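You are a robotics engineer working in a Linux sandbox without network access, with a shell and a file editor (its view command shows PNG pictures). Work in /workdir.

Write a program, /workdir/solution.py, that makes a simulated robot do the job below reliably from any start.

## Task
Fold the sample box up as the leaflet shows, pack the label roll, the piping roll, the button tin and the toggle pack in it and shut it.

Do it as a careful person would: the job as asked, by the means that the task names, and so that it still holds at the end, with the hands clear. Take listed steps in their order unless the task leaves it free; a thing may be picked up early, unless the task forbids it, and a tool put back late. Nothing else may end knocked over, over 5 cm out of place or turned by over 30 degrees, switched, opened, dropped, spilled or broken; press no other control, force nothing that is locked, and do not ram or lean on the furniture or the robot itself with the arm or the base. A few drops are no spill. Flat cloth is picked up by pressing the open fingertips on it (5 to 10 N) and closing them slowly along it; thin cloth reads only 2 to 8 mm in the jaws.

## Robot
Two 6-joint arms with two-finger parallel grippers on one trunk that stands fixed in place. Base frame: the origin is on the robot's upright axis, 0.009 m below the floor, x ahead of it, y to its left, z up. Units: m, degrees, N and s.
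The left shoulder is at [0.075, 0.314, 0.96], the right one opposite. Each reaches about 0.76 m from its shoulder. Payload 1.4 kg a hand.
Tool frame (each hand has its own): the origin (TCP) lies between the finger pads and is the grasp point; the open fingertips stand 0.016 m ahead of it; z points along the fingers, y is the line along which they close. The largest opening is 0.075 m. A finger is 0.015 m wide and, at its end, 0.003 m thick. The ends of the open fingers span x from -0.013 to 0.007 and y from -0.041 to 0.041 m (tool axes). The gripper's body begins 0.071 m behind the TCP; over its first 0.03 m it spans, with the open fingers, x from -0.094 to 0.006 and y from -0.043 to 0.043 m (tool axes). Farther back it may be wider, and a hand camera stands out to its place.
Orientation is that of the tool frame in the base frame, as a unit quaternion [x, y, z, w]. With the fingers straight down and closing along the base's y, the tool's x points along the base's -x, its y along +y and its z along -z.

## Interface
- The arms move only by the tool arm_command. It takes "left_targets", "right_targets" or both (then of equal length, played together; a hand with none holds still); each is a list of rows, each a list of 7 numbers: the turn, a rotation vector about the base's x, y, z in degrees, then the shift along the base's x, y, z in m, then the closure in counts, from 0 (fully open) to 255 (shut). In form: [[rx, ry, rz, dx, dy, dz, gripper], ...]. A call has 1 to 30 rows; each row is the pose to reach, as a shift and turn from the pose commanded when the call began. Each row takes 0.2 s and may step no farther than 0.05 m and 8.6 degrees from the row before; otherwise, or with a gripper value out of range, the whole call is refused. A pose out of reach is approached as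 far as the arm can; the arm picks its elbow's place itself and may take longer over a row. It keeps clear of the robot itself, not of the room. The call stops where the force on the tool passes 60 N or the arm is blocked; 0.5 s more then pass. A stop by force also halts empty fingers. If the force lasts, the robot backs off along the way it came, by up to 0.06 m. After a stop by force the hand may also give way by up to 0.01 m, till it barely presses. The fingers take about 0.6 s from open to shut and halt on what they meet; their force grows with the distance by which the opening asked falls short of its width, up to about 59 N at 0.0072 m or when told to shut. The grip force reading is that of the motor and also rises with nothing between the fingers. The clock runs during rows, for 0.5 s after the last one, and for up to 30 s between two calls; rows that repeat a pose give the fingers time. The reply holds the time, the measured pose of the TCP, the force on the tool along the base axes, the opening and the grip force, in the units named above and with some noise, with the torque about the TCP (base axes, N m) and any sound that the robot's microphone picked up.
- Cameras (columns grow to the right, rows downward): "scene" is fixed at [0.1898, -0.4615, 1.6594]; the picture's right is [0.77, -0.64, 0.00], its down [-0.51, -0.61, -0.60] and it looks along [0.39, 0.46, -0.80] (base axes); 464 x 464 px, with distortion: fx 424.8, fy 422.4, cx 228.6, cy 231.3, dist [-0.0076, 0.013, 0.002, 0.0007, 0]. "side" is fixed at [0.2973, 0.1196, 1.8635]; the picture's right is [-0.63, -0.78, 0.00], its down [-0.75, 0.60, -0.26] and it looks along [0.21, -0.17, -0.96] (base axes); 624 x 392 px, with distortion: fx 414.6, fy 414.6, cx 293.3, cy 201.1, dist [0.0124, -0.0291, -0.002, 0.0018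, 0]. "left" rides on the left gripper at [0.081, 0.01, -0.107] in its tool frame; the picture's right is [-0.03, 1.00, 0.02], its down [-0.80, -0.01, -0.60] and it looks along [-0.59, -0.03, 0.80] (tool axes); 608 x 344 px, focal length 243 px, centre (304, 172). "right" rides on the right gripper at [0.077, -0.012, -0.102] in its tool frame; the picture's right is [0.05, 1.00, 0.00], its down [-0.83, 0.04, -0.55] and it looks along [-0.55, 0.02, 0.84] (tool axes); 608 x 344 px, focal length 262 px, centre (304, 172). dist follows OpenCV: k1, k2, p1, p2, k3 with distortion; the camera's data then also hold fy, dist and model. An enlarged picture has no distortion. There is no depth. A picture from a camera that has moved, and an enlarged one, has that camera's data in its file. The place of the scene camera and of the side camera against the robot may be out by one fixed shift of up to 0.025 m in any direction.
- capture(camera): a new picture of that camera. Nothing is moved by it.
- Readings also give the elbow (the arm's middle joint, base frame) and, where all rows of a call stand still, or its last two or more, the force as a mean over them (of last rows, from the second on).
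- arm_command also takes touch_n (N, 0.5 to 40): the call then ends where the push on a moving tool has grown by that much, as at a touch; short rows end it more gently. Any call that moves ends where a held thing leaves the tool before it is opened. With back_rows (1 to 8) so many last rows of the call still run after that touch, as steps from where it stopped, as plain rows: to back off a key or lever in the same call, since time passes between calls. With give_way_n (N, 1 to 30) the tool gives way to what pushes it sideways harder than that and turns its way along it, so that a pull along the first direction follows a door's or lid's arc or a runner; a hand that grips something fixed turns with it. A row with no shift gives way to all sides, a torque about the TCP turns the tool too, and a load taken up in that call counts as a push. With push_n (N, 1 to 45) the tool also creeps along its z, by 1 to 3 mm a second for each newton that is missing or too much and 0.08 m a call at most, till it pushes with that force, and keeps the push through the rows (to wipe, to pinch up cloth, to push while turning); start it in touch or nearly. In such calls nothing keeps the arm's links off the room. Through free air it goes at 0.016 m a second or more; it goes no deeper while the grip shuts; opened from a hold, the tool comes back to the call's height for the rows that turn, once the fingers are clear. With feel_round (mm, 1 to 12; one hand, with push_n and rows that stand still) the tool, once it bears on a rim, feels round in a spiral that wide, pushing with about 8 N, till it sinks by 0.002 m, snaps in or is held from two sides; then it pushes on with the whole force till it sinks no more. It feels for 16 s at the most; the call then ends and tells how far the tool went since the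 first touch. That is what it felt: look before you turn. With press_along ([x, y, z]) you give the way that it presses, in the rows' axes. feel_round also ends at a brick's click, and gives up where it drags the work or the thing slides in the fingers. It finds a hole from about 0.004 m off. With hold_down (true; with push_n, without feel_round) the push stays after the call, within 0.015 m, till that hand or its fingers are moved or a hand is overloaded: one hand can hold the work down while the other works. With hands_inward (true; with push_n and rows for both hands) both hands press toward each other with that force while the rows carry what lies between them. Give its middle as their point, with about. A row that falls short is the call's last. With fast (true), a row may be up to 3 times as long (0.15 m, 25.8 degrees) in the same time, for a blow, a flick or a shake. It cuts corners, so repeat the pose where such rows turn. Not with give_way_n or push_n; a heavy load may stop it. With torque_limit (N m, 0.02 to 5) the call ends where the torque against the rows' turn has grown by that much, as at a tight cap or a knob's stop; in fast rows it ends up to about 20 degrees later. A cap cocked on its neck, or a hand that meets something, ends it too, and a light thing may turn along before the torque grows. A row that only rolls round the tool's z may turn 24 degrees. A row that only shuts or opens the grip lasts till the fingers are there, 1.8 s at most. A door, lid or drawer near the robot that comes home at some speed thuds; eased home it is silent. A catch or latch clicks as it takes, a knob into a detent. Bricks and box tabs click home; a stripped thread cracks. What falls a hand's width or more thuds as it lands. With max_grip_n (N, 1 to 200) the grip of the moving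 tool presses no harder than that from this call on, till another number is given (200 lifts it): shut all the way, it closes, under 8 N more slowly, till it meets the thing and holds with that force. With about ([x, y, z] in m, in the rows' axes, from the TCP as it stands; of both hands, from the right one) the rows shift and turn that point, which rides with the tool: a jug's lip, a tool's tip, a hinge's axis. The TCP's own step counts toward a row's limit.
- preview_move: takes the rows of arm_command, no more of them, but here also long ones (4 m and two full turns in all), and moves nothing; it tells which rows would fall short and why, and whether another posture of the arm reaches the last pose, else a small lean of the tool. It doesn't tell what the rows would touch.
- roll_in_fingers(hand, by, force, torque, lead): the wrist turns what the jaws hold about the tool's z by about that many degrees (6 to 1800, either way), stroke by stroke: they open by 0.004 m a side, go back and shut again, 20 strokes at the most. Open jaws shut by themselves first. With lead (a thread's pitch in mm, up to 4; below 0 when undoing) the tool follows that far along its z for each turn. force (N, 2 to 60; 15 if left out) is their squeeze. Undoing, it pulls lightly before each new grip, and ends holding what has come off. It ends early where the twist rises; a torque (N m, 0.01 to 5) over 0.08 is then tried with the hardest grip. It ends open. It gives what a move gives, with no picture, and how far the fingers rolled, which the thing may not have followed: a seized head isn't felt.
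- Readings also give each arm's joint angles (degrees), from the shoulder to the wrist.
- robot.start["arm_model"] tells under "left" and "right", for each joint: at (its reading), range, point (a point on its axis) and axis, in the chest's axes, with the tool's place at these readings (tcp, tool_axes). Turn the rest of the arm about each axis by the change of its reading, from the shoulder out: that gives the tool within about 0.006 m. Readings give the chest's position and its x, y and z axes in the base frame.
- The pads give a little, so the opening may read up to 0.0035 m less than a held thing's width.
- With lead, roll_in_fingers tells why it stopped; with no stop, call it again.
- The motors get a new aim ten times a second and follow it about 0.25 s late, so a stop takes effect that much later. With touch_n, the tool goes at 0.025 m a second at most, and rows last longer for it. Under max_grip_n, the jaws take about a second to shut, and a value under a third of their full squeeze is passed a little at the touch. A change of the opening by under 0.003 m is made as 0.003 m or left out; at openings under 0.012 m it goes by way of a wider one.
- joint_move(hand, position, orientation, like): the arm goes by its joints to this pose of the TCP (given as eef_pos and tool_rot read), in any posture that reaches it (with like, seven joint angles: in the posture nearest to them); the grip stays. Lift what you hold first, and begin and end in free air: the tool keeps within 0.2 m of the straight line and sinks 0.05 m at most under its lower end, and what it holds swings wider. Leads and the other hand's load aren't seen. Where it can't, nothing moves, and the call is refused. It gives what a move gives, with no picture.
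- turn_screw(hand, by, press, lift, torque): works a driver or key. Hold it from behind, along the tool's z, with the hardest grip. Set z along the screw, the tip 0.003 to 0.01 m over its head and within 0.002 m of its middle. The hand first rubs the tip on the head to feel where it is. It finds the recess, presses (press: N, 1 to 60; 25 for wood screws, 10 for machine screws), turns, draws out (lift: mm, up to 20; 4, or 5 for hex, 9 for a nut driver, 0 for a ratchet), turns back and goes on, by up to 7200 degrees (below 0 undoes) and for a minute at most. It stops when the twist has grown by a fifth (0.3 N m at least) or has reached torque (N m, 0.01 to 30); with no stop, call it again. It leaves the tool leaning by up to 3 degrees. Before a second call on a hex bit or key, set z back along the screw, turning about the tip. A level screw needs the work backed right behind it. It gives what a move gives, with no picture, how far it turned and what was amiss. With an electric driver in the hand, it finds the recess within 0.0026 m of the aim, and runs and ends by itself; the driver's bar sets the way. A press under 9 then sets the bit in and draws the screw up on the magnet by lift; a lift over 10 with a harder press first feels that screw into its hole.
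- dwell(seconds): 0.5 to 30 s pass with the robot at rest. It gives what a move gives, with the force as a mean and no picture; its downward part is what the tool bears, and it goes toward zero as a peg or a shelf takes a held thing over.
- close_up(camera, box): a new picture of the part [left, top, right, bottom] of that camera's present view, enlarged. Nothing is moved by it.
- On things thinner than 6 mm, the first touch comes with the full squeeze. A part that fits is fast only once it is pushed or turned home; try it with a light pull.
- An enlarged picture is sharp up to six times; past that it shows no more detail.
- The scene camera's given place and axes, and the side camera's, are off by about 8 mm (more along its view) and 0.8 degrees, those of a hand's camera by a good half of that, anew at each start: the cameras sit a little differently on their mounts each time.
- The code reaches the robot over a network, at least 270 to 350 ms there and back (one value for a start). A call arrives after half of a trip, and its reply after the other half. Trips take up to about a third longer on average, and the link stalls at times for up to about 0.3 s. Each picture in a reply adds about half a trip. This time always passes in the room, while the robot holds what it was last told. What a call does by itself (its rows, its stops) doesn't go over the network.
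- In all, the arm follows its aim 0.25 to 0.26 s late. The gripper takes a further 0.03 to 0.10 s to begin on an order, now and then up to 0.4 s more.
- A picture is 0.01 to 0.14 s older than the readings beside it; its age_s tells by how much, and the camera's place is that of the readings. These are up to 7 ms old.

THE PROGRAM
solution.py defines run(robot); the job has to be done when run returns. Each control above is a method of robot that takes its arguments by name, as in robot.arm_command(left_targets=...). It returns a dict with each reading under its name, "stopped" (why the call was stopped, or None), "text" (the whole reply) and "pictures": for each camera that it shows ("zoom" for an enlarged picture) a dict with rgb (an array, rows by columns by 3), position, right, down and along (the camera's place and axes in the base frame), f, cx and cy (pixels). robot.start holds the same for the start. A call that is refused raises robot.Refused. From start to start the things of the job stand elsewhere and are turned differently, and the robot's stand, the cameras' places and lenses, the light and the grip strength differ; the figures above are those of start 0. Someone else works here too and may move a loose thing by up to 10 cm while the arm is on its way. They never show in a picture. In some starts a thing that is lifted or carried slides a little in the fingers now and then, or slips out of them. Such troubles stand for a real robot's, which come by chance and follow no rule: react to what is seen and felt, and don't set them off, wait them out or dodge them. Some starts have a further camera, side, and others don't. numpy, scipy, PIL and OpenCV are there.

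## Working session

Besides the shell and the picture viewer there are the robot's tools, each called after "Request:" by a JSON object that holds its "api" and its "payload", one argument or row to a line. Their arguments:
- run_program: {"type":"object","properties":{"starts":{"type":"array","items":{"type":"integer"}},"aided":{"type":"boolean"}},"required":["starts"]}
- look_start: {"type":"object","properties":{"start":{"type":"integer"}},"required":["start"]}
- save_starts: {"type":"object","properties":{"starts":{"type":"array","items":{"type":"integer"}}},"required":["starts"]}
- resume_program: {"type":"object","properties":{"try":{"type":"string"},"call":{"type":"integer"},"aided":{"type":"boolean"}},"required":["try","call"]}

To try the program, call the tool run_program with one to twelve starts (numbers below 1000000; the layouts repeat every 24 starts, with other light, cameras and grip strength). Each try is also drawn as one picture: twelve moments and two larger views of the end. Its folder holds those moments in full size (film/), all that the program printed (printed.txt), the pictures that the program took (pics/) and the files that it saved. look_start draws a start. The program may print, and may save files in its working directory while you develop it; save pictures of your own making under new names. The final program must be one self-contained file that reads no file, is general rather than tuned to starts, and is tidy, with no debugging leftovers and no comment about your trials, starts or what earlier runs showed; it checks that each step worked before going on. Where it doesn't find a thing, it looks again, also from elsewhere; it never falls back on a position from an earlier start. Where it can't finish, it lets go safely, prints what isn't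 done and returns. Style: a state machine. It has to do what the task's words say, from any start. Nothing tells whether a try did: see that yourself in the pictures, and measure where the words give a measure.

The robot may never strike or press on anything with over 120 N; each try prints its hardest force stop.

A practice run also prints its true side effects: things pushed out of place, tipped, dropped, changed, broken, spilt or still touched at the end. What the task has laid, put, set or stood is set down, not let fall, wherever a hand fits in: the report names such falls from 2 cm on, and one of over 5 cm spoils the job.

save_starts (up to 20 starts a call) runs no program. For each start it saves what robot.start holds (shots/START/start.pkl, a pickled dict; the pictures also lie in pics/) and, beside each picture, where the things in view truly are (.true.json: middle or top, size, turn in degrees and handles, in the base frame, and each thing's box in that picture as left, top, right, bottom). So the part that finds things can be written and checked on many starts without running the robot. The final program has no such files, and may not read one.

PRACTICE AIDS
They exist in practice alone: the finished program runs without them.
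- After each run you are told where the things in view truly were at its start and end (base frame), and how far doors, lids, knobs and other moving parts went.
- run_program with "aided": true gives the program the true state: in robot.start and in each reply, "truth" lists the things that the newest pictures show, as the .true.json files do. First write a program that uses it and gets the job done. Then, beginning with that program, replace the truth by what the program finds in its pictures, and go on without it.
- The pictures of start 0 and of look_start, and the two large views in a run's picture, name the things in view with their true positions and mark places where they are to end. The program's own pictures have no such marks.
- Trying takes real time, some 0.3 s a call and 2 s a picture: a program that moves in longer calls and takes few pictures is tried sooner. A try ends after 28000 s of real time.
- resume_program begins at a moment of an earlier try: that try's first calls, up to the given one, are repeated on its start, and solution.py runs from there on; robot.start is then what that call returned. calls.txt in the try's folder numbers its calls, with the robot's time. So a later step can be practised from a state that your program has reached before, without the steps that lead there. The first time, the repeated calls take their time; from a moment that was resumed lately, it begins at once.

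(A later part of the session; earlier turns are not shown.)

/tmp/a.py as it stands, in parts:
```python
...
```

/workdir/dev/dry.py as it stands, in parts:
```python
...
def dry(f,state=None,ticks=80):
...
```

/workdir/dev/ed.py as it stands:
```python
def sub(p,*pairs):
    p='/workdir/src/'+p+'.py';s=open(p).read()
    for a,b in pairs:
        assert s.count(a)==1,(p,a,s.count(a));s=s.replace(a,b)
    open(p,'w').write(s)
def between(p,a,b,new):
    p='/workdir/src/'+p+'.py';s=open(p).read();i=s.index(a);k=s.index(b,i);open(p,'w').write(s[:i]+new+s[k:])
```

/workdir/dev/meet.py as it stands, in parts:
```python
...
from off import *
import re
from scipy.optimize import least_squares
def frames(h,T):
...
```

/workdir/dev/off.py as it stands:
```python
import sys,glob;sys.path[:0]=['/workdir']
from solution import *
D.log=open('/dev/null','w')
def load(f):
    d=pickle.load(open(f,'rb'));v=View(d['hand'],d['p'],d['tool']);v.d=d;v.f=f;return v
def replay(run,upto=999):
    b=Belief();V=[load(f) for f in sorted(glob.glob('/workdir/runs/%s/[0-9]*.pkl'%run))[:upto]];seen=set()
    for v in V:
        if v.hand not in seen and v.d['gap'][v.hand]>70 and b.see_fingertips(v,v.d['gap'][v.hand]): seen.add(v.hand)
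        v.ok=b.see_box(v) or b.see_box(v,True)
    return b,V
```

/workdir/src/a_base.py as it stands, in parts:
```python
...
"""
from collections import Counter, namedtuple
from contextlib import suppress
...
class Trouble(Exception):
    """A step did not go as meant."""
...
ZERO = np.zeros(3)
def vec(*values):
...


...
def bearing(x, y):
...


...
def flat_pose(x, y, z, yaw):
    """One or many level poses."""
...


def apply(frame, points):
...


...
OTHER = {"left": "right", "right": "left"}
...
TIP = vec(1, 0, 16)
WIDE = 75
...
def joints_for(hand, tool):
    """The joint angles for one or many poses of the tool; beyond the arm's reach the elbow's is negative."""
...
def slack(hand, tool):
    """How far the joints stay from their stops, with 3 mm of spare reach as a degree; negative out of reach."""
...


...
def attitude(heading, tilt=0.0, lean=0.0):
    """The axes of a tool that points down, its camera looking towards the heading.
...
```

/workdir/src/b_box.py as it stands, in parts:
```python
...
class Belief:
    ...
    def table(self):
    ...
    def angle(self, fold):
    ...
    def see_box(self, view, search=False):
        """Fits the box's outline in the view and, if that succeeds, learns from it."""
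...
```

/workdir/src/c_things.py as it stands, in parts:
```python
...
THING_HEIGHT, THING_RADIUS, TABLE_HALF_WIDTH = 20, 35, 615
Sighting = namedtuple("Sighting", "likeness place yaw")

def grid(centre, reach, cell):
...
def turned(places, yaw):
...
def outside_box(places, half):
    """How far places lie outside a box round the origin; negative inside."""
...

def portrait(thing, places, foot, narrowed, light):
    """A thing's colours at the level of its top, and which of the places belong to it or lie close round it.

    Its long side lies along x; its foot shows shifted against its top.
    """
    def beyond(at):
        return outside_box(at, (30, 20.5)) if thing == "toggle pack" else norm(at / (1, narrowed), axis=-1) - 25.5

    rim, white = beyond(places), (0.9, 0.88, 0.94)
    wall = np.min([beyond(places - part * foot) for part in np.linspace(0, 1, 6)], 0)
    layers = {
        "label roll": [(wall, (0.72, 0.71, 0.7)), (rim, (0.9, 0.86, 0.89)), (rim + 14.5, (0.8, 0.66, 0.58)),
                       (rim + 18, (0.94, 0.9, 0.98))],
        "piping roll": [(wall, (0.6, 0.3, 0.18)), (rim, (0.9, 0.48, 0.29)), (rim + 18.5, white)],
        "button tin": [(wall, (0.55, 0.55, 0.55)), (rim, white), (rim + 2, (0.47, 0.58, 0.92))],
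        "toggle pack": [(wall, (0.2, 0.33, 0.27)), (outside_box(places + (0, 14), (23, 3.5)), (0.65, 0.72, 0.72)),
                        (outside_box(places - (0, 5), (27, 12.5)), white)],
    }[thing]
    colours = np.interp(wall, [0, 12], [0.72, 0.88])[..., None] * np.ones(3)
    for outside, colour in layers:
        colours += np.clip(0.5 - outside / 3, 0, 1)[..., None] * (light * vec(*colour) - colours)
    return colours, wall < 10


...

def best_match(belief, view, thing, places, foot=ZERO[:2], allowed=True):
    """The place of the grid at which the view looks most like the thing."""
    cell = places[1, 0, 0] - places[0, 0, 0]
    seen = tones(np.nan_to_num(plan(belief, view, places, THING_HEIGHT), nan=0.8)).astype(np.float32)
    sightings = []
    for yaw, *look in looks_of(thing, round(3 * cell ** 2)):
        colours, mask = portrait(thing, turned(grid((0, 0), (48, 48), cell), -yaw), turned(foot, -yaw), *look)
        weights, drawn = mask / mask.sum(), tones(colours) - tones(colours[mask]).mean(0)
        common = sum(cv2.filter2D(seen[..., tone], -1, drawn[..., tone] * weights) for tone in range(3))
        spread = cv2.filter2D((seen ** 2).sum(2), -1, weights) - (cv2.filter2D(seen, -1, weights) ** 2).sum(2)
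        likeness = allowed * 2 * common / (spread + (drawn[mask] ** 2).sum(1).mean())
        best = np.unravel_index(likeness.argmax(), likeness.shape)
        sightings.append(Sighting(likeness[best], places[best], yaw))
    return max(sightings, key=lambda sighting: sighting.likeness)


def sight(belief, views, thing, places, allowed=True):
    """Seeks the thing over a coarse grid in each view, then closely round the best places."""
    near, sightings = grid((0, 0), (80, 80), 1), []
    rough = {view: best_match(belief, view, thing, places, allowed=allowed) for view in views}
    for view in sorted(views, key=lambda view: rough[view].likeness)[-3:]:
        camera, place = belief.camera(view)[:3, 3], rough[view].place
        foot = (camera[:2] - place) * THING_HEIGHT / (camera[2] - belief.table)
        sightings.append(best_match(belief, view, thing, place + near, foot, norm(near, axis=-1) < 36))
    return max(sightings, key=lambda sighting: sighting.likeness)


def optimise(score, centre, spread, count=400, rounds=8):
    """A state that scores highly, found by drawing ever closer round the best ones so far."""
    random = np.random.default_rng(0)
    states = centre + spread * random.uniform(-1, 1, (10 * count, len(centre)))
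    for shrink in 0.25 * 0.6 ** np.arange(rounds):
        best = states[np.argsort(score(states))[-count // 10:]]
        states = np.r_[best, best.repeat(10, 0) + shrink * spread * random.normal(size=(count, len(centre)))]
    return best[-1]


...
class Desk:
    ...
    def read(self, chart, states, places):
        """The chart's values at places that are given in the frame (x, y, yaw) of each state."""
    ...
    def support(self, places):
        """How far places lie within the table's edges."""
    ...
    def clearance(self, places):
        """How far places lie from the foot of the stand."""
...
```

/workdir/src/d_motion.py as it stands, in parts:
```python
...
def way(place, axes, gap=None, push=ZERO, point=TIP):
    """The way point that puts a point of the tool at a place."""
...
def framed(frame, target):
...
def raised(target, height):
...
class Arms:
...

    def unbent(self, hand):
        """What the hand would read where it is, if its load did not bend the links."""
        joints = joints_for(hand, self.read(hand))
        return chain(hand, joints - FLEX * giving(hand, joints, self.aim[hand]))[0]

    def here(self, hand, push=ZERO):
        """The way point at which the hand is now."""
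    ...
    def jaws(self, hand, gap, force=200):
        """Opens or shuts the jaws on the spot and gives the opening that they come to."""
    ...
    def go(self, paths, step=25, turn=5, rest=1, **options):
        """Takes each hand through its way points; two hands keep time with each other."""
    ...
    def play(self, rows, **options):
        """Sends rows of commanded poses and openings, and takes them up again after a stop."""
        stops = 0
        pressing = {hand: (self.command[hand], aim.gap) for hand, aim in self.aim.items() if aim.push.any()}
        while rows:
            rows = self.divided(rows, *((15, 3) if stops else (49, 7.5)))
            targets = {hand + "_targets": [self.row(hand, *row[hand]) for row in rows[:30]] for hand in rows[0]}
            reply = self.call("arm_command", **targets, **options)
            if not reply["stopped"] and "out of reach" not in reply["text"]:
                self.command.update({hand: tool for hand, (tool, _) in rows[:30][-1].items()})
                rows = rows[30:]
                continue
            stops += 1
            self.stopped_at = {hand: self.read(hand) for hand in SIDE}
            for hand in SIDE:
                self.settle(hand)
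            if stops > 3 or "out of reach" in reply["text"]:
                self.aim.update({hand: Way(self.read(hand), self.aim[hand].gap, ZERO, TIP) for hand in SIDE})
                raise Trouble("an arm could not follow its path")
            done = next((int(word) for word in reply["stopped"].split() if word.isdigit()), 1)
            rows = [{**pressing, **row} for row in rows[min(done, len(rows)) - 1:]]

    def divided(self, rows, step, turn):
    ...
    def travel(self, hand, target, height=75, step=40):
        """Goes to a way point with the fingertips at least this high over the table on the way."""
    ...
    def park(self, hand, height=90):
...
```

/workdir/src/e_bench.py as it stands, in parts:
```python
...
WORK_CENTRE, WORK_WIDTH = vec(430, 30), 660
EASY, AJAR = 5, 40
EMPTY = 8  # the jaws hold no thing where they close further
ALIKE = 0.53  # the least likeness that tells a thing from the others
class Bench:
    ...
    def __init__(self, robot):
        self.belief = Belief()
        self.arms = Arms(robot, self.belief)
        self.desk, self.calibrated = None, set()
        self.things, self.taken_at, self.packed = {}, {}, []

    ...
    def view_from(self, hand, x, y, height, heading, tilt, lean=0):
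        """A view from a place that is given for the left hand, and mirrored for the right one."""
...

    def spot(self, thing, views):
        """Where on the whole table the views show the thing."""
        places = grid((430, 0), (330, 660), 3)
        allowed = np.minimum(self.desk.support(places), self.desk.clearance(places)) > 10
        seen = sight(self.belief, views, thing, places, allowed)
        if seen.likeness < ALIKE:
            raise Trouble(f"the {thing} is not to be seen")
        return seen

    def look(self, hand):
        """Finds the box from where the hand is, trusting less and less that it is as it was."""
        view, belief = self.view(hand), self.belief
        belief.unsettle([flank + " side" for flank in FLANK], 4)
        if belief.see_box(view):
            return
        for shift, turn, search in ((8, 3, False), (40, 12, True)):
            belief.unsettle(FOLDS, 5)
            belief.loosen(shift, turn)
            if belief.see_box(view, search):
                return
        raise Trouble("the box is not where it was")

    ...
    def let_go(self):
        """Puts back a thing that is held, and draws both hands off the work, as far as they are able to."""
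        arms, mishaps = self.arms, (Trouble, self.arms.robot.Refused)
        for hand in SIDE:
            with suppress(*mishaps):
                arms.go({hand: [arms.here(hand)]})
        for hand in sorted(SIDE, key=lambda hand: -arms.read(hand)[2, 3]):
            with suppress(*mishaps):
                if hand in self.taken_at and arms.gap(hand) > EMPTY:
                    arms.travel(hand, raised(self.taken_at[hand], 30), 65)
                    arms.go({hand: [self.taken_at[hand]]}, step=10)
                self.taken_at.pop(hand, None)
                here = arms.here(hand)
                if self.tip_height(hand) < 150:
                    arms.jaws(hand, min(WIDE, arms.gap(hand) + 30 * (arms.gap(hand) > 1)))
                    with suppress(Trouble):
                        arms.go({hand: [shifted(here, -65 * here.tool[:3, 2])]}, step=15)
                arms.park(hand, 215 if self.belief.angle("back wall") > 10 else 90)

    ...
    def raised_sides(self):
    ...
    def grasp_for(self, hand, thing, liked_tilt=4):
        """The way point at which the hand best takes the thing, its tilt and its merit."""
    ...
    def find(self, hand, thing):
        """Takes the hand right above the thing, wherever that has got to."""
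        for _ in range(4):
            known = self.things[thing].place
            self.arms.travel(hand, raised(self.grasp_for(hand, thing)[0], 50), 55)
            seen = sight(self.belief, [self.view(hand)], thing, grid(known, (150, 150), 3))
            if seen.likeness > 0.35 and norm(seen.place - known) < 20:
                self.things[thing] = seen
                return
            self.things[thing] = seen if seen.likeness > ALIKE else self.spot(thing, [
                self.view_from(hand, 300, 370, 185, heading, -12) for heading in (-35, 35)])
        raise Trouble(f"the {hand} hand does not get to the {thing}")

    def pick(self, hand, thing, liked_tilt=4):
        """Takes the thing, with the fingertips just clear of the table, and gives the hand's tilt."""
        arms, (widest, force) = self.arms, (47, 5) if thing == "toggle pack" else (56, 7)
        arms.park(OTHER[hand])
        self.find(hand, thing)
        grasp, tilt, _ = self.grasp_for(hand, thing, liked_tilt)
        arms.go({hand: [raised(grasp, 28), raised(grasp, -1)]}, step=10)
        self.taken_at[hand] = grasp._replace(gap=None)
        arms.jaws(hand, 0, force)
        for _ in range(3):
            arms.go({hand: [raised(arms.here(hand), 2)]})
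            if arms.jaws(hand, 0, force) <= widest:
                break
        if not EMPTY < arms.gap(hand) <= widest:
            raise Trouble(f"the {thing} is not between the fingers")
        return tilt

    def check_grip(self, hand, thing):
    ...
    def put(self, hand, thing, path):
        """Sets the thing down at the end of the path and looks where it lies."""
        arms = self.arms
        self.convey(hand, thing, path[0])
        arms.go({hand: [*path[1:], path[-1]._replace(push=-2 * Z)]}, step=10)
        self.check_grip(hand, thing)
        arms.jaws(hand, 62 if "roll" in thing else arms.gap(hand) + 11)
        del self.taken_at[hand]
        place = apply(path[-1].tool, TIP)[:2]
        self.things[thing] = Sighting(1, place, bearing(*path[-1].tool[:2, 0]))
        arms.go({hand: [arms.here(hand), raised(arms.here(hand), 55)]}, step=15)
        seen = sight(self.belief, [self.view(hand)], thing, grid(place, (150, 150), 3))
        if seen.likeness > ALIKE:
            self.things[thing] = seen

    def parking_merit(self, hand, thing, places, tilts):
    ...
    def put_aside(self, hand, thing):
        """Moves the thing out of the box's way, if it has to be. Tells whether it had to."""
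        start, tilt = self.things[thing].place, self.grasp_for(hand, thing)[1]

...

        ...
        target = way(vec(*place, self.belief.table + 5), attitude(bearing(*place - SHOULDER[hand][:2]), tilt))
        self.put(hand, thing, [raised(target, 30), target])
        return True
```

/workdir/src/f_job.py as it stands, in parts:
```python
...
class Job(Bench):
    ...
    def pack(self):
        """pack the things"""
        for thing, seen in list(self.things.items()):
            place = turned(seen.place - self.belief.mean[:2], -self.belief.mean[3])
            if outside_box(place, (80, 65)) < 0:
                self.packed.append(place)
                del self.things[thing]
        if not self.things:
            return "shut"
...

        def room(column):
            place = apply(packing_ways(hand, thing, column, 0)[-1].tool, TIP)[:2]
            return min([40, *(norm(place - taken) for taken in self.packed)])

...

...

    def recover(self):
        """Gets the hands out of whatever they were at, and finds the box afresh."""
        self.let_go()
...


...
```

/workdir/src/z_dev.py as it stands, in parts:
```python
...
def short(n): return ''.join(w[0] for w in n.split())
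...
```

```bash
cd /workdir && python3 - <<'E'
import sys;sys.path[:0]=['dev']
from ed import *
sub('a_base',('from collections import','import re\nfrom collections import'))
sub('d_motion',
('''    def unbent(self, hand):''','''    def squeeze(self, hand):
        return self.reply[hand + "_finger_force"]

    def unbent(self, hand):'''),
('''            if not reply["stopped"] and "out of reach" not in reply["text"]:
''','''            short = re.search(r"out of reach.*?row (\\d+).*?short by ([\\d.]+) m and ([\\d.]+) degrees", reply["text"])
            if not reply["stopped"] and "out of reach" not in reply["text"]:
'''),
('''            if stops > 3 or "out of reach" in reply["text"]:
''','''            if stops > 3 or short and (float(short[2]) > 0.005 or float(short[3]) > 5):
'''),
('''            done = next((int(word) for word in reply["stopped"].split() if word.isdigit()), 1)
            rows = [{**pressing, **row} for row in rows[min(done, len(rows)) - 1:]]
''','''            stopped_in = next((int(word) for word in str(reply["stopped"]).split() if word.isdigit()), 1)
            rows = [{**pressing, **row} for row in rows[int(short[1]) if short else min(stopped_in, len(rows)) - 1:]]
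'''))
sub('c_things',
('''Sighting = namedtuple''','''TABLE_TOP, BOX_FLOOR = vec([1, 1, 1], [0.62, 0.46, 0.33])  # colours against the table's
Sighting = namedtuple'''),
('def portrait(thing, places, foot, narrowed, light):','def portrait(thing, places, foot, ground, narrowed, light):'),
('[..., None] * np.ones(3)','[..., None] * ground'),
('def best_match(belief, view, thing, places, foot=ZERO[:2], allowed=True):','def best_match(belief, view, thing, places, allowed, ground, foot=ZERO[:2]):'),
('''        colours, mask = portrait(thing, turned(grid((0, 0), (48, 48), cell), -yaw), turned(foot, -yaw), *look)
''','''        colours, mask = portrait(thing, turned(grid((0, 0), (48, 48), cell), -yaw), turned(foot, -yaw), ground, *look)
'''),
('def sight(belief, views, thing, places, allowed=True):','def sight(belief, views, thing, places, allowed=True, ground=TABLE_TOP):'),
('places, allowed=allowed) for view','places, allowed, ground) for view'),
('place + near, foot, norm(near, axis=-1) < 36))','place + near, norm(near, axis=-1) < 36, ground, foot))'))
sub('e_bench',
('self.things, self.taken_at, self.packed = {}, {}, []','self.things, self.taken_at, self.packed = {}, {}, {}'),
('''    def spot(self, thing, views):
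        """Where on the whole table the views show the thing."""
        places = grid((430, 0), (330, 660), 3)
        allowed = np.minimum(self.desk.support(places), self.desk.clearance(places)) > 10
''','''    def spot(self, thing, views):
        """Where on the whole table the views show the thing."""
        places = grid((430, 0), (330, 660), 3)
        allowed = np.min([self.desk.support(places), self.desk.clearance(places), self.off_box(places)], 0) > 10
'''),
('''    def look(self, hand):
''','''    def seek(self, hand, thing):
        """Looks for the thing on the hand's half of the table, and then on the other half."""
        for each in (hand, OTHER[hand]):
            self.arms.park(OTHER[each], self.headroom())
            self.arms.park(each, self.headroom())
            with suppress(Trouble):
                return self.spot(thing, [self.view_from(each, *spot) for spot in LOOKOUTS])
        raise Trouble(f"the {thing} is not to be seen")

    def in_box_frame(self, places):
        return turned(places - self.belief.mean[:2], -self.belief.mean[3])

    def off_box(self, places):
        """How far places lie outside the box's floor."""
        return outside_box(self.in_box_frame(places), (85, 70))

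    def headroom(self):
        """How high over the table the fingertips pass everything."""
        return 215 if self.belief.angle("back wall") > 10 else 90

    def look(self, hand):
'''),
('''arms.park(hand, 215 if self.belief.angle("back wall") > 10 else 90)''','''arms.park(hand, self.headroom())'''),
('''            self.things[thing] = seen if seen.likeness > ALIKE else self.spot(thing, [
                self.view_from(hand, 300, 370, 185, heading, -12) for heading in (-35, 35)])
''','''            self.things[thing] = seen if seen.likeness > ALIKE else self.seek(hand, thing)
            self.arms.park(OTHER[hand], self.headroom())
'''),
('''            seen = sight(self.belief, [self.view(hand)], thing, grid(known, (150, 150), 3))
''','''            places = grid(known, (150, 150), 3)
            seen = sight(self.belief, [self.view(hand)], thing, places, self.off_box(places) > 10)
'''),
('''EASY, AJAR = 5, 40
''','''LOOKOUTS = (300, 370, 185, 35, -12), (300, 370, 185, -35, -12), (330, 200, 230, -20, 10)
EASY, AJAR = 5, 40
'''),
('''        arms, (widest, force) = self.arms, (47, 5) if thing == "toggle pack" else (56, 7)
        arms.park(OTHER[hand])
        self.find(hand, thing)
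        grasp, tilt, _ = self.grasp_for(hand, thing, liked_tilt)
        arms.go({hand: [raised(grasp, 28), raised(grasp, -1)]}, step=10)
        self.taken_at[hand] = grasp._replace(gap=None)
        arms.jaws(hand, 0, force)
        for _ in range(3):
            arms.go({hand: [raised(arms.here(hand), 2)]})
            if arms.jaws(hand, 0, force) <= widest:
                break
        if not EMPTY < arms.gap(hand) <= widest:
            raise Trouble(f"the {thing} is not between the fingers")
        return tilt
''','''        brittle = thing == "toggle pack"
        self.arms.park(OTHER[hand])
        self.find(hand, thing)
        grasp, tilt, _ = self.grasp_for(hand, thing, liked_tilt)
        self.arms.go({hand: [raised(grasp, 28), raised(grasp, 3 if brittle else -1)]}, step=10)
        if not (self.nip if brittle else self.clasp)(hand):
            raise Trouble(f"the {thing} is not between the fingers")
        self.taken_at[hand] = grasp._replace(gap=None)
        return tilt

    def clasp(self, hand):
        """Shuts the jaws lightly on a round thing, rising off the table as they do. Tells whether they hold it."""
        arms = self.arms
        arms.jaws(hand, 0, LIGHT_GRIP)
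        for _ in range(3):
            arms.go({hand: [raised(arms.here(hand), 2)]})
            if arms.jaws(hand, 0, LIGHT_GRIP) < 57:
                return arms.gap(hand) > EMPTY
        return False

    def nip(self, hand):
        """Shuts the jaws on a brittle thing by tiny steps, each from a wider opening. Tells whether they hold it."""
        arms = self.arms
        for gap in np.arange(48, 32, -0.7):
            arms.jaws(hand, gap + 4, LIGHT_GRIP)
            arms.jaws(hand, gap, LIGHT_GRIP)
            if arms.squeeze(hand) > 3:
                arms.go({hand: [raised(arms.here(hand), 1)]})
            if arms.squeeze(hand) > 3:
                return arms.gap(hand) < 49
        return False
'''),
('''EMPTY = 8 ''','''LIGHT_GRIP = 7
EMPTY = 8 '''),
('''        """Sets the thing down at the end of the path and looks where it lies."""''','''        """Sets the thing down at the end of the path."""'''),
('''        arms.jaws(hand, 62 if "roll" in thing else arms.gap(hand) + 11)
        del self.taken_at[hand]
        place = apply(path[-1].tool, TIP)[:2]
        self.things[thing] = Sighting(1, place, bearing(*path[-1].tool[:2, 0]))
''','''        del self.taken_at[hand]
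        self.things[thing] = Sighting(1, apply(path[-1].tool, TIP)[:2], bearing(*path[-1].tool[:2, 0]))
        arms.jaws(hand, 62 if "roll" in thing else arms.gap(hand) + 11)
'''),
('''        seen = sight(self.belief, [self.view(hand)], thing, grid(place, (150, 150), 3))
        if seen.likeness > ALIKE:
            self.things[thing] = seen
''',''),
('''        self.put(hand, thing, [raised(target, 30), target])
''','''        self.put(hand, thing, [raised(target, 30), target])
        seen = sight(self.belief, [self.view(hand)], thing, grid(place, (150, 150), 3))
        self.things[thing] = seen if seen.likeness > 0.35 else self.seek(hand, thing)
'''))
sub('f_job',
('''        for thing, seen in list(self.things.items()):
            place = turned(seen.place - self.belief.mean[:2], -self.belief.mean[3])
            if outside_box(place, (80, 65)) < 0:
                self.packed.append(place)
                del self.things[thing]
''','''        for thing, seen in list(self.things.items()):
            if self.off_box(seen.place) < 30:
                self.check_packed(thing)
'''),
('for taken in self.packed)])','for taken in self.packed.values())])'),
('''    def recover(self):
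''','''    def check_packed(self, thing):
        """Looks into the box for a thing that was let go in it or close by, and failing that all over the table."""
        belief, seen = self.belief, self.things[thing]
        self.arms.park("left")
        self.arms.travel("right", framed(belief.box, way(vec(0, 5, 115), attitude(90, -3), WIDE)))
        view = self.view("right")
        belief.see_box(view)
        self.arms.park("right")
        places = grid(belief.mean[:2], (150, 150), 3)
        free = [norm(self.in_box_frame(places) - taken, axis=-1) > 30 for taken in self.packed.values()]
        inside = sight(belief, [view], thing, places, np.all([self.off_box(places) < -10, *free], 0), BOX_FLOOR)
        if inside.likeness > ALIKE:
            seen = inside
        else:
            with suppress(Trouble):
                seen = self.things[thing] = self.seek("right", thing)
        if self.off_box(seen.place) < 0:
            self.packed[thing] = self.in_box_frame(seen.place)
            del self.things[thing]

    def recover(self):
'''))
E
./build "ticks=200,fails=4,idle=9" && cat dryall && sed -n 1,60p dev/dry.py
```

```text
#!/bin/bash
cd /workdir; seq 0 11 | xargs -P2 -I{} sh -c 'python3 dev/dry.py 000_dry/s{} 2>&1 | tail -1' | sed 's/000_dry.//;s/old_sides/S/g;s/fold_ears/E/g;s/old_front/F/g;s/old_wings/W/g;s/fold_flap/L/g;s/aise_back/B/g;s/  */ /g;s/\[ /[/g' | cut -c1-330
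[ -n "$1" ] && for s in 0 1 2 3 4 5 6 7 8 9 10 11; do echo $s $(grep -E "BRING True|STROKE" /tmp/dry$s.log | awk '/BRING/{print $(NF-2)"/"$NF} /STROKE/{print substr($3,1,1)":"substr($4,1,1)substr($5,1,1)$(NF-1)}' | uniq); done
# offline dry run of the job from a dumped state with an ideal robot and no vision: python3 dev/dry.py run/stateN [state] [ticks]
import sys;sys.path[:0]=['/workdir/dev']
from off import *
import solution as S
class Fake:
    Refused=KeyError
    def __init__(s,a): s.a=a;s.T={h:a.read(h) for h in SIDE};s.g={h:75 for h in SIDE};s.rows=0
    def r(s):
        d=dict(text='heard: click, click',stopped=None,clock=s.rows*.2)
        for h in SIDE: d.update({h+'_eef_pos':s.T[h][:3,3]/1000,h+'_tool_rot':Rotation.from_matrix(s.T[h][:3,:3]).as_quat(),h+'_finger_gap':s.g[h]/1000,h+'_finger_force':0})
        return d
    def arm_command(s,**k):
        w=S.where()
        for h in SIDE:
            if h+'_targets' in k: s.T[h]=s.a.aim[h].tool;s.g[h]=max(s.a.aim[h].gap,45 if w[:3] in('pic','put','cre','con') else 10 if w[:10]=='fold_front' else 3);n=len(k[h+'_targets'])
        s.rows+=n+3;return s.r()
    def dwell(s,seconds): s.rows+=5*seconds;return s.r()
_go=Arms.commands_for
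HP=np.concatenate([np.linspace(a,b,8) for s_ in(1,-1) for a,b in[((0,41*s_,16),(-55,43*s_,-37)),((-55,43*s_,-37),(-95,45*s_,-55)),((6,41*s_,16),(6,43*s_,-70)),((-95,45*s_,-55),(-95,0,-55)),((-95,45*s_,-55),(-95,45*s_,-110)),((100,22*s_,-95),(0,22*s_,-110)),((100,22*s_,-95),(100,0,-125))]])
CL={}
def cf(s,hand,aims):
    b=s.belief
    if b.angle('back wall')>30:
        w=S.where();P=edge_points(panel_poses(b.box,b.mean[4:]),slice(None));P=np.r_[P[P[:,2]>b.table+55],[[0,0,0]]]
        for a in aims:
            Q=np.r_[apply(b.true_pose(hand,a.tool),HP*[1,1,1])];d=min(norm(P[:,None]-Q,axis=-1).min(),(norm(P[:,None]-balls_of(hand,a.tool),axis=-1)-BALL_RADII).min())
            CL[hand[0]+':'+w]=min(CL.get(hand[0]+':'+w,99),d)
    return _go(s,hand,aims)
Arms.commands_for=cf
def dry(f,state=None,ticks=80):
    j,st,*_=pickle.load(open('/workdir/runs/'+f,'rb'));j=rich(j);j.__dict__.setdefault('packed',[]);j.__dict__.setdefault('taken_at',{});j.arms.belief=j.belief;j.arms.robot=Fake(j.arms);st=state or st;out=[]
    def look(s,h): s.belief.cov*=.01
    Bench.look=look;Belief.see_box=lambda *a,**k:True;Bench.view=lambda s,h:None;S.sight=lambda b,v,t,p:Sighting(1,p.mean((0,1)),0);Bench.find=lambda s,h,t:s.arms.travel(h,raised(s.grasp_for(h,t)[0],50))
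    for i in range(ticks):
        p=j.belief.mean[[0,1,3]].copy()
        try: n=getattr(j,st)()
        except Trouble as e:
            import traceback;out.append('TROUBLE %s %s'%(e,[f'{t.name}:{t.lineno}' for t in traceback.extract_tb(e.__traceback__)[1:-2]]));break
        q=j.belief.mean[[0,1,3]]
        if norm(p-q)>1: out.append('%s%s'%(st[-9:],np.round([*q[:2],wrap(q[2])]).astype(int)))
        st=n
        if st is None: break
    print(f,*out,st,'t%.0f'%D.clock,*['%s=%.0f'%c for c in CL.items() if c[1]<35 and c[0][2:5] not in('pus','shu','rai')]);return j
if __name__=='__main__':
    D.log=open('/tmp/dry%s.log'%(sys.argv[1][9:] if 'dry' in sys.argv[1] else ''),'w');dry(sys.argv[1],*sys.argv[2:3])
```

```bash
cd /workdir; python3 - <<'E'
import sys;sys.path[:0]=['dev']
from ed import *
sub('e_bench',
('''        """How far places lie outside the box's floor."""
        return outside_box(self.in_box_frame(places), (85, 70))
''','''        """How far places lie outside the box's walls; far, as long as it has none."""
        return outside_box(self.in_box_frame(places), (85, 70)) + 100 * (not self.raised_sides())
'''),
('''            seen = sight(self.belief, [self.view(hand)], thing, places, self.off_box(places) > 10)
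''','''            seen = sight(self.belief, [self.view(hand)], thing, places, self.off_box(places) > 10, (TABLE_TOP, CARD))
'''))
sub('c_things',
('TABLE_TOP, BOX_FLOOR = vec([1, 1, 1], [0.62, 0.46, 0.33])','TABLE_TOP, CARD = vec([1, 1, 1], [0.75, 0.56, 0.4])'))
between('c_things','def sight(','def optimise','''def sight(belief, views, thing, places, allowed=True, grounds=(TABLE_TOP,)):
    """Seeks the thing over a coarse grid in each view and on each ground, then closely round the best places."""
    near, sightings = grid((0, 0), (80, 80), 1), []
    rough = [(best_match(belief, view, thing, places, allowed, ground), view, ground)
             for view, ground in product(views, grounds)]
    for (_, place, _), view, ground in sorted(rough, key=lambda found: found[0].likeness)[-3:]:
        camera = belief.camera(view)[:3, 3]
        foot = (camera[:2] - place) * THING_HEIGHT / (camera[2] - belief.table)
        sightings.append(best_match(belief, view, thing, place + near, norm(near, axis=-1) < 36, ground, foot))
    return max(sightings, key=lambda sighting: sighting.likeness)


''')
sub('f_job',('*free], 0), BOX_FLOOR)','*free], 0), [CARD])'))
s=open('dev/dry.py').read()
s=s.replace("h+'_finger_force':0","h+'_finger_force':5").replace("in('pic','put',","in('pic','cla','nip','put',").replace("j.__dict__.setdefault('packed',[])","j.packed=j.__dict__.get('packed') or {};j.__dict__.setdefault('flat_strokes',Counter())").replace("S.sight=lambda b,v,t,p:Sighting(1,p.mean((0,1)),0)","S.sight=lambda b,v,t,*a:j.things[t]")
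open('dev/dry.py','w').write(s)
E
grep -n "^CARD\|[ ,(]CARD\b" src/*.py | cut -c1-100; ./build "ticks=200,fails=4,idle=9" && ./dryall | sed 's/ [SEFWLB]\[[^]]*\]//g'
```

```text
src/c_things.py:5:TABLE_TOP, CARD = vec([1, 1, 1], [0.75, 0.56, 0.4])  # colours against the table's
src/e_bench.py:298:            seen = sight(self.belief, [self.view(hand)], thing, places, self.off_
s0 pack[397 2 -50] TROUBLE the right hand cannot reach its work ['pack:1588', 'check_packed:1871', 'travel:949', 'go:861'] pack t1042 l:put:4=17 l:put:9=17
s1 pack[398 1 -50] TROUBLE the right hand cannot reach its work ['pack:1588', 'check_packed:1871', 'travel:949', 'go:861'] pack t1046 l:put:4=17 l:put:9=17
s2 pack[398 1 -50] TROUBLE the right hand cannot reach its work ['pack:1588', 'check_packed:1871', 'travel:949', 'go:861'] pack t1017 l:put:4=14 l:put:9=14
s3 pack[400 1 -50] TROUBLE the right hand cannot reach its work ['pack:1588', 'check_packed:1871', 'travel:949', 'go:861'] pack t1027 l:put:4=17 l:put:9=11 l:pack_thing:11=33
s4 pack[399 0 -50] TROUBLE the right hand cannot reach its work ['pack:1588', 'check_packed:1871', 'travel:949', 'go:861'] pack t1001 l:put:4=17 l:put:9=14
s5 pack[399 1 -50] TROUBLE the right hand cannot reach its work ['pack:1588', 'check_packed:1871', 'travel:949', 'go:861'] pack t1016 r:carry:31=34 l:put:4=17 l:put:9=17
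s6 pack[399 1 -50] TROUBLE the right hand cannot reach its work ['pack:1588', 'check_packed:1871', 'travel:949', 'go:861'] pack t1011 l:put:4=17 l:put:9=14
s7 pack[399 0 -50] TROUBLE the right hand cannot reach its work ['pack:1588', 'check_packed:1871', 'travel:949', 'go:861'] pack t1045 l:put:4=17 l:put:9=17 r:check_packed:4=33
s8 pack[399 1 -50] TROUBLE the right hand cannot reach its work ['pack:1588', 'check_packed:1871', 'travel:949', 'go:861'] pack t1019 l:put:4=17 l:put:9=17
s9 pack[397 2 -50] TROUBLE the right hand cannot reach its work ['pack:1588', 'check_packed:1871', 'travel:949', 'go:861'] pack t1028 l:put:4=17 l:put:9=8 l:pack_thing:11=34
s10 pack[400 0 -50] TROUBLE the right hand cannot reach its work ['pack:1588', 'check_packed:1871', 'travel:949', 'go:861'] pack t1008 l:put:4=17 l:put:9=17
s11 pack[398 1 -50] TROUBLE the right hand cannot reach its work ['pack:1588', 'check_packed:1871', 'travel:949', 'go:861'] pack t1045 l:put:4=17 l:put:9=13
```

```bash
cd /workdir && cat > /tmp/c.py <<'E'
import sys;sys.path[:0]=['/tmp']
from a import *
for y in(-25,-10,5):
  for z in(85,100,115):
    print(y,z,[int(min(slack('right',flat_pose(400+dx,dx,t,-50)@way(vec(0,y,z),attitude(90,tilt)).tool) for t in(732,752) for dx in(-25,25))) for tilt in(-3,4,10,16,24)],end=' ')
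  print()
print(joints_for('right',flat_pose(400,0,745,-50)@way(vec(0,5,115),attitude(90,-3)).tool))
for s in LOOKOUTS: print([int(slack('left',way(vec(s[0],s[1],t+s[2]),attitude(*s[3:])).tool)) for t in(730,755)])
E
python3 /tmp/c.py
```

```text
-25 85 [-27, 7, 16, 25, 37] -25 100 [-31, 6, 14, 23, 35] -25 115 [-36, 4, 13, 21, 33] 
-10 85 [-42, 3, 11, 20, 32] -10 100 [-46, 1, 10, 18, 30] -10 115 [-50, 0, 8, 17, 29] 
5 85 [-57, -28, 6, 15, 27] 5 100 [-60, -32, 5, 14, 26] 5 115 [-64, -36, 3, 12, 24] 
[41.3 72.9 -4.1 96.4 89.9  1.3]
[12, 7]
[16, 10]
[22, 16]
```

```bash
cd /workdir && sed -i 's/way(vec(0, 5, 115), attitude(90, -3), WIDE)/way(vec(0, -12, 110), attitude(90, 13), WIDE)/' src/f_job.py && ./build "ticks=200,fails=4,idle=9" && for i in 0 7; do python3 dev/dry.py 000_dry/s$i 2>&1 | tail -1 | sed 's/.*pack\[/[/' & done; wait
```

```text
[397   2 -50] shut[452 -36   8] None t1255 r:carry:31=-7 l:convey:3=14 l:put:4=17 l:put:9=17 l:pack_thing:11=29 l:pack_thing:14=22 r:put:4=5 r:put:9=5 l:lower_lid:3=1 l:lower_lid:5=1 l:lower_lid:6=3 r:tuck_flap:3=14 r:tuck_flap:5=2 r:tuck_flap:8=11 r:tuck_flap:13=2
[399   0 -50] shut[390 -50   0] None t1251 r:carry:31=-4 l:convey:3=4 l:put:4=17 l:put:9=17 l:pack_thing:11=29 l:pack_thing:14=14 r:put:4=4 r:put:9=4 l:lower_lid:3=-8 l:lower_lid:5=-8 l:lower_lid:6=3 r:tuck_flap:3=14 r:tuck_flap:5=2 r:tuck_flap:8=11 r:tuck_flap:13=2
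```

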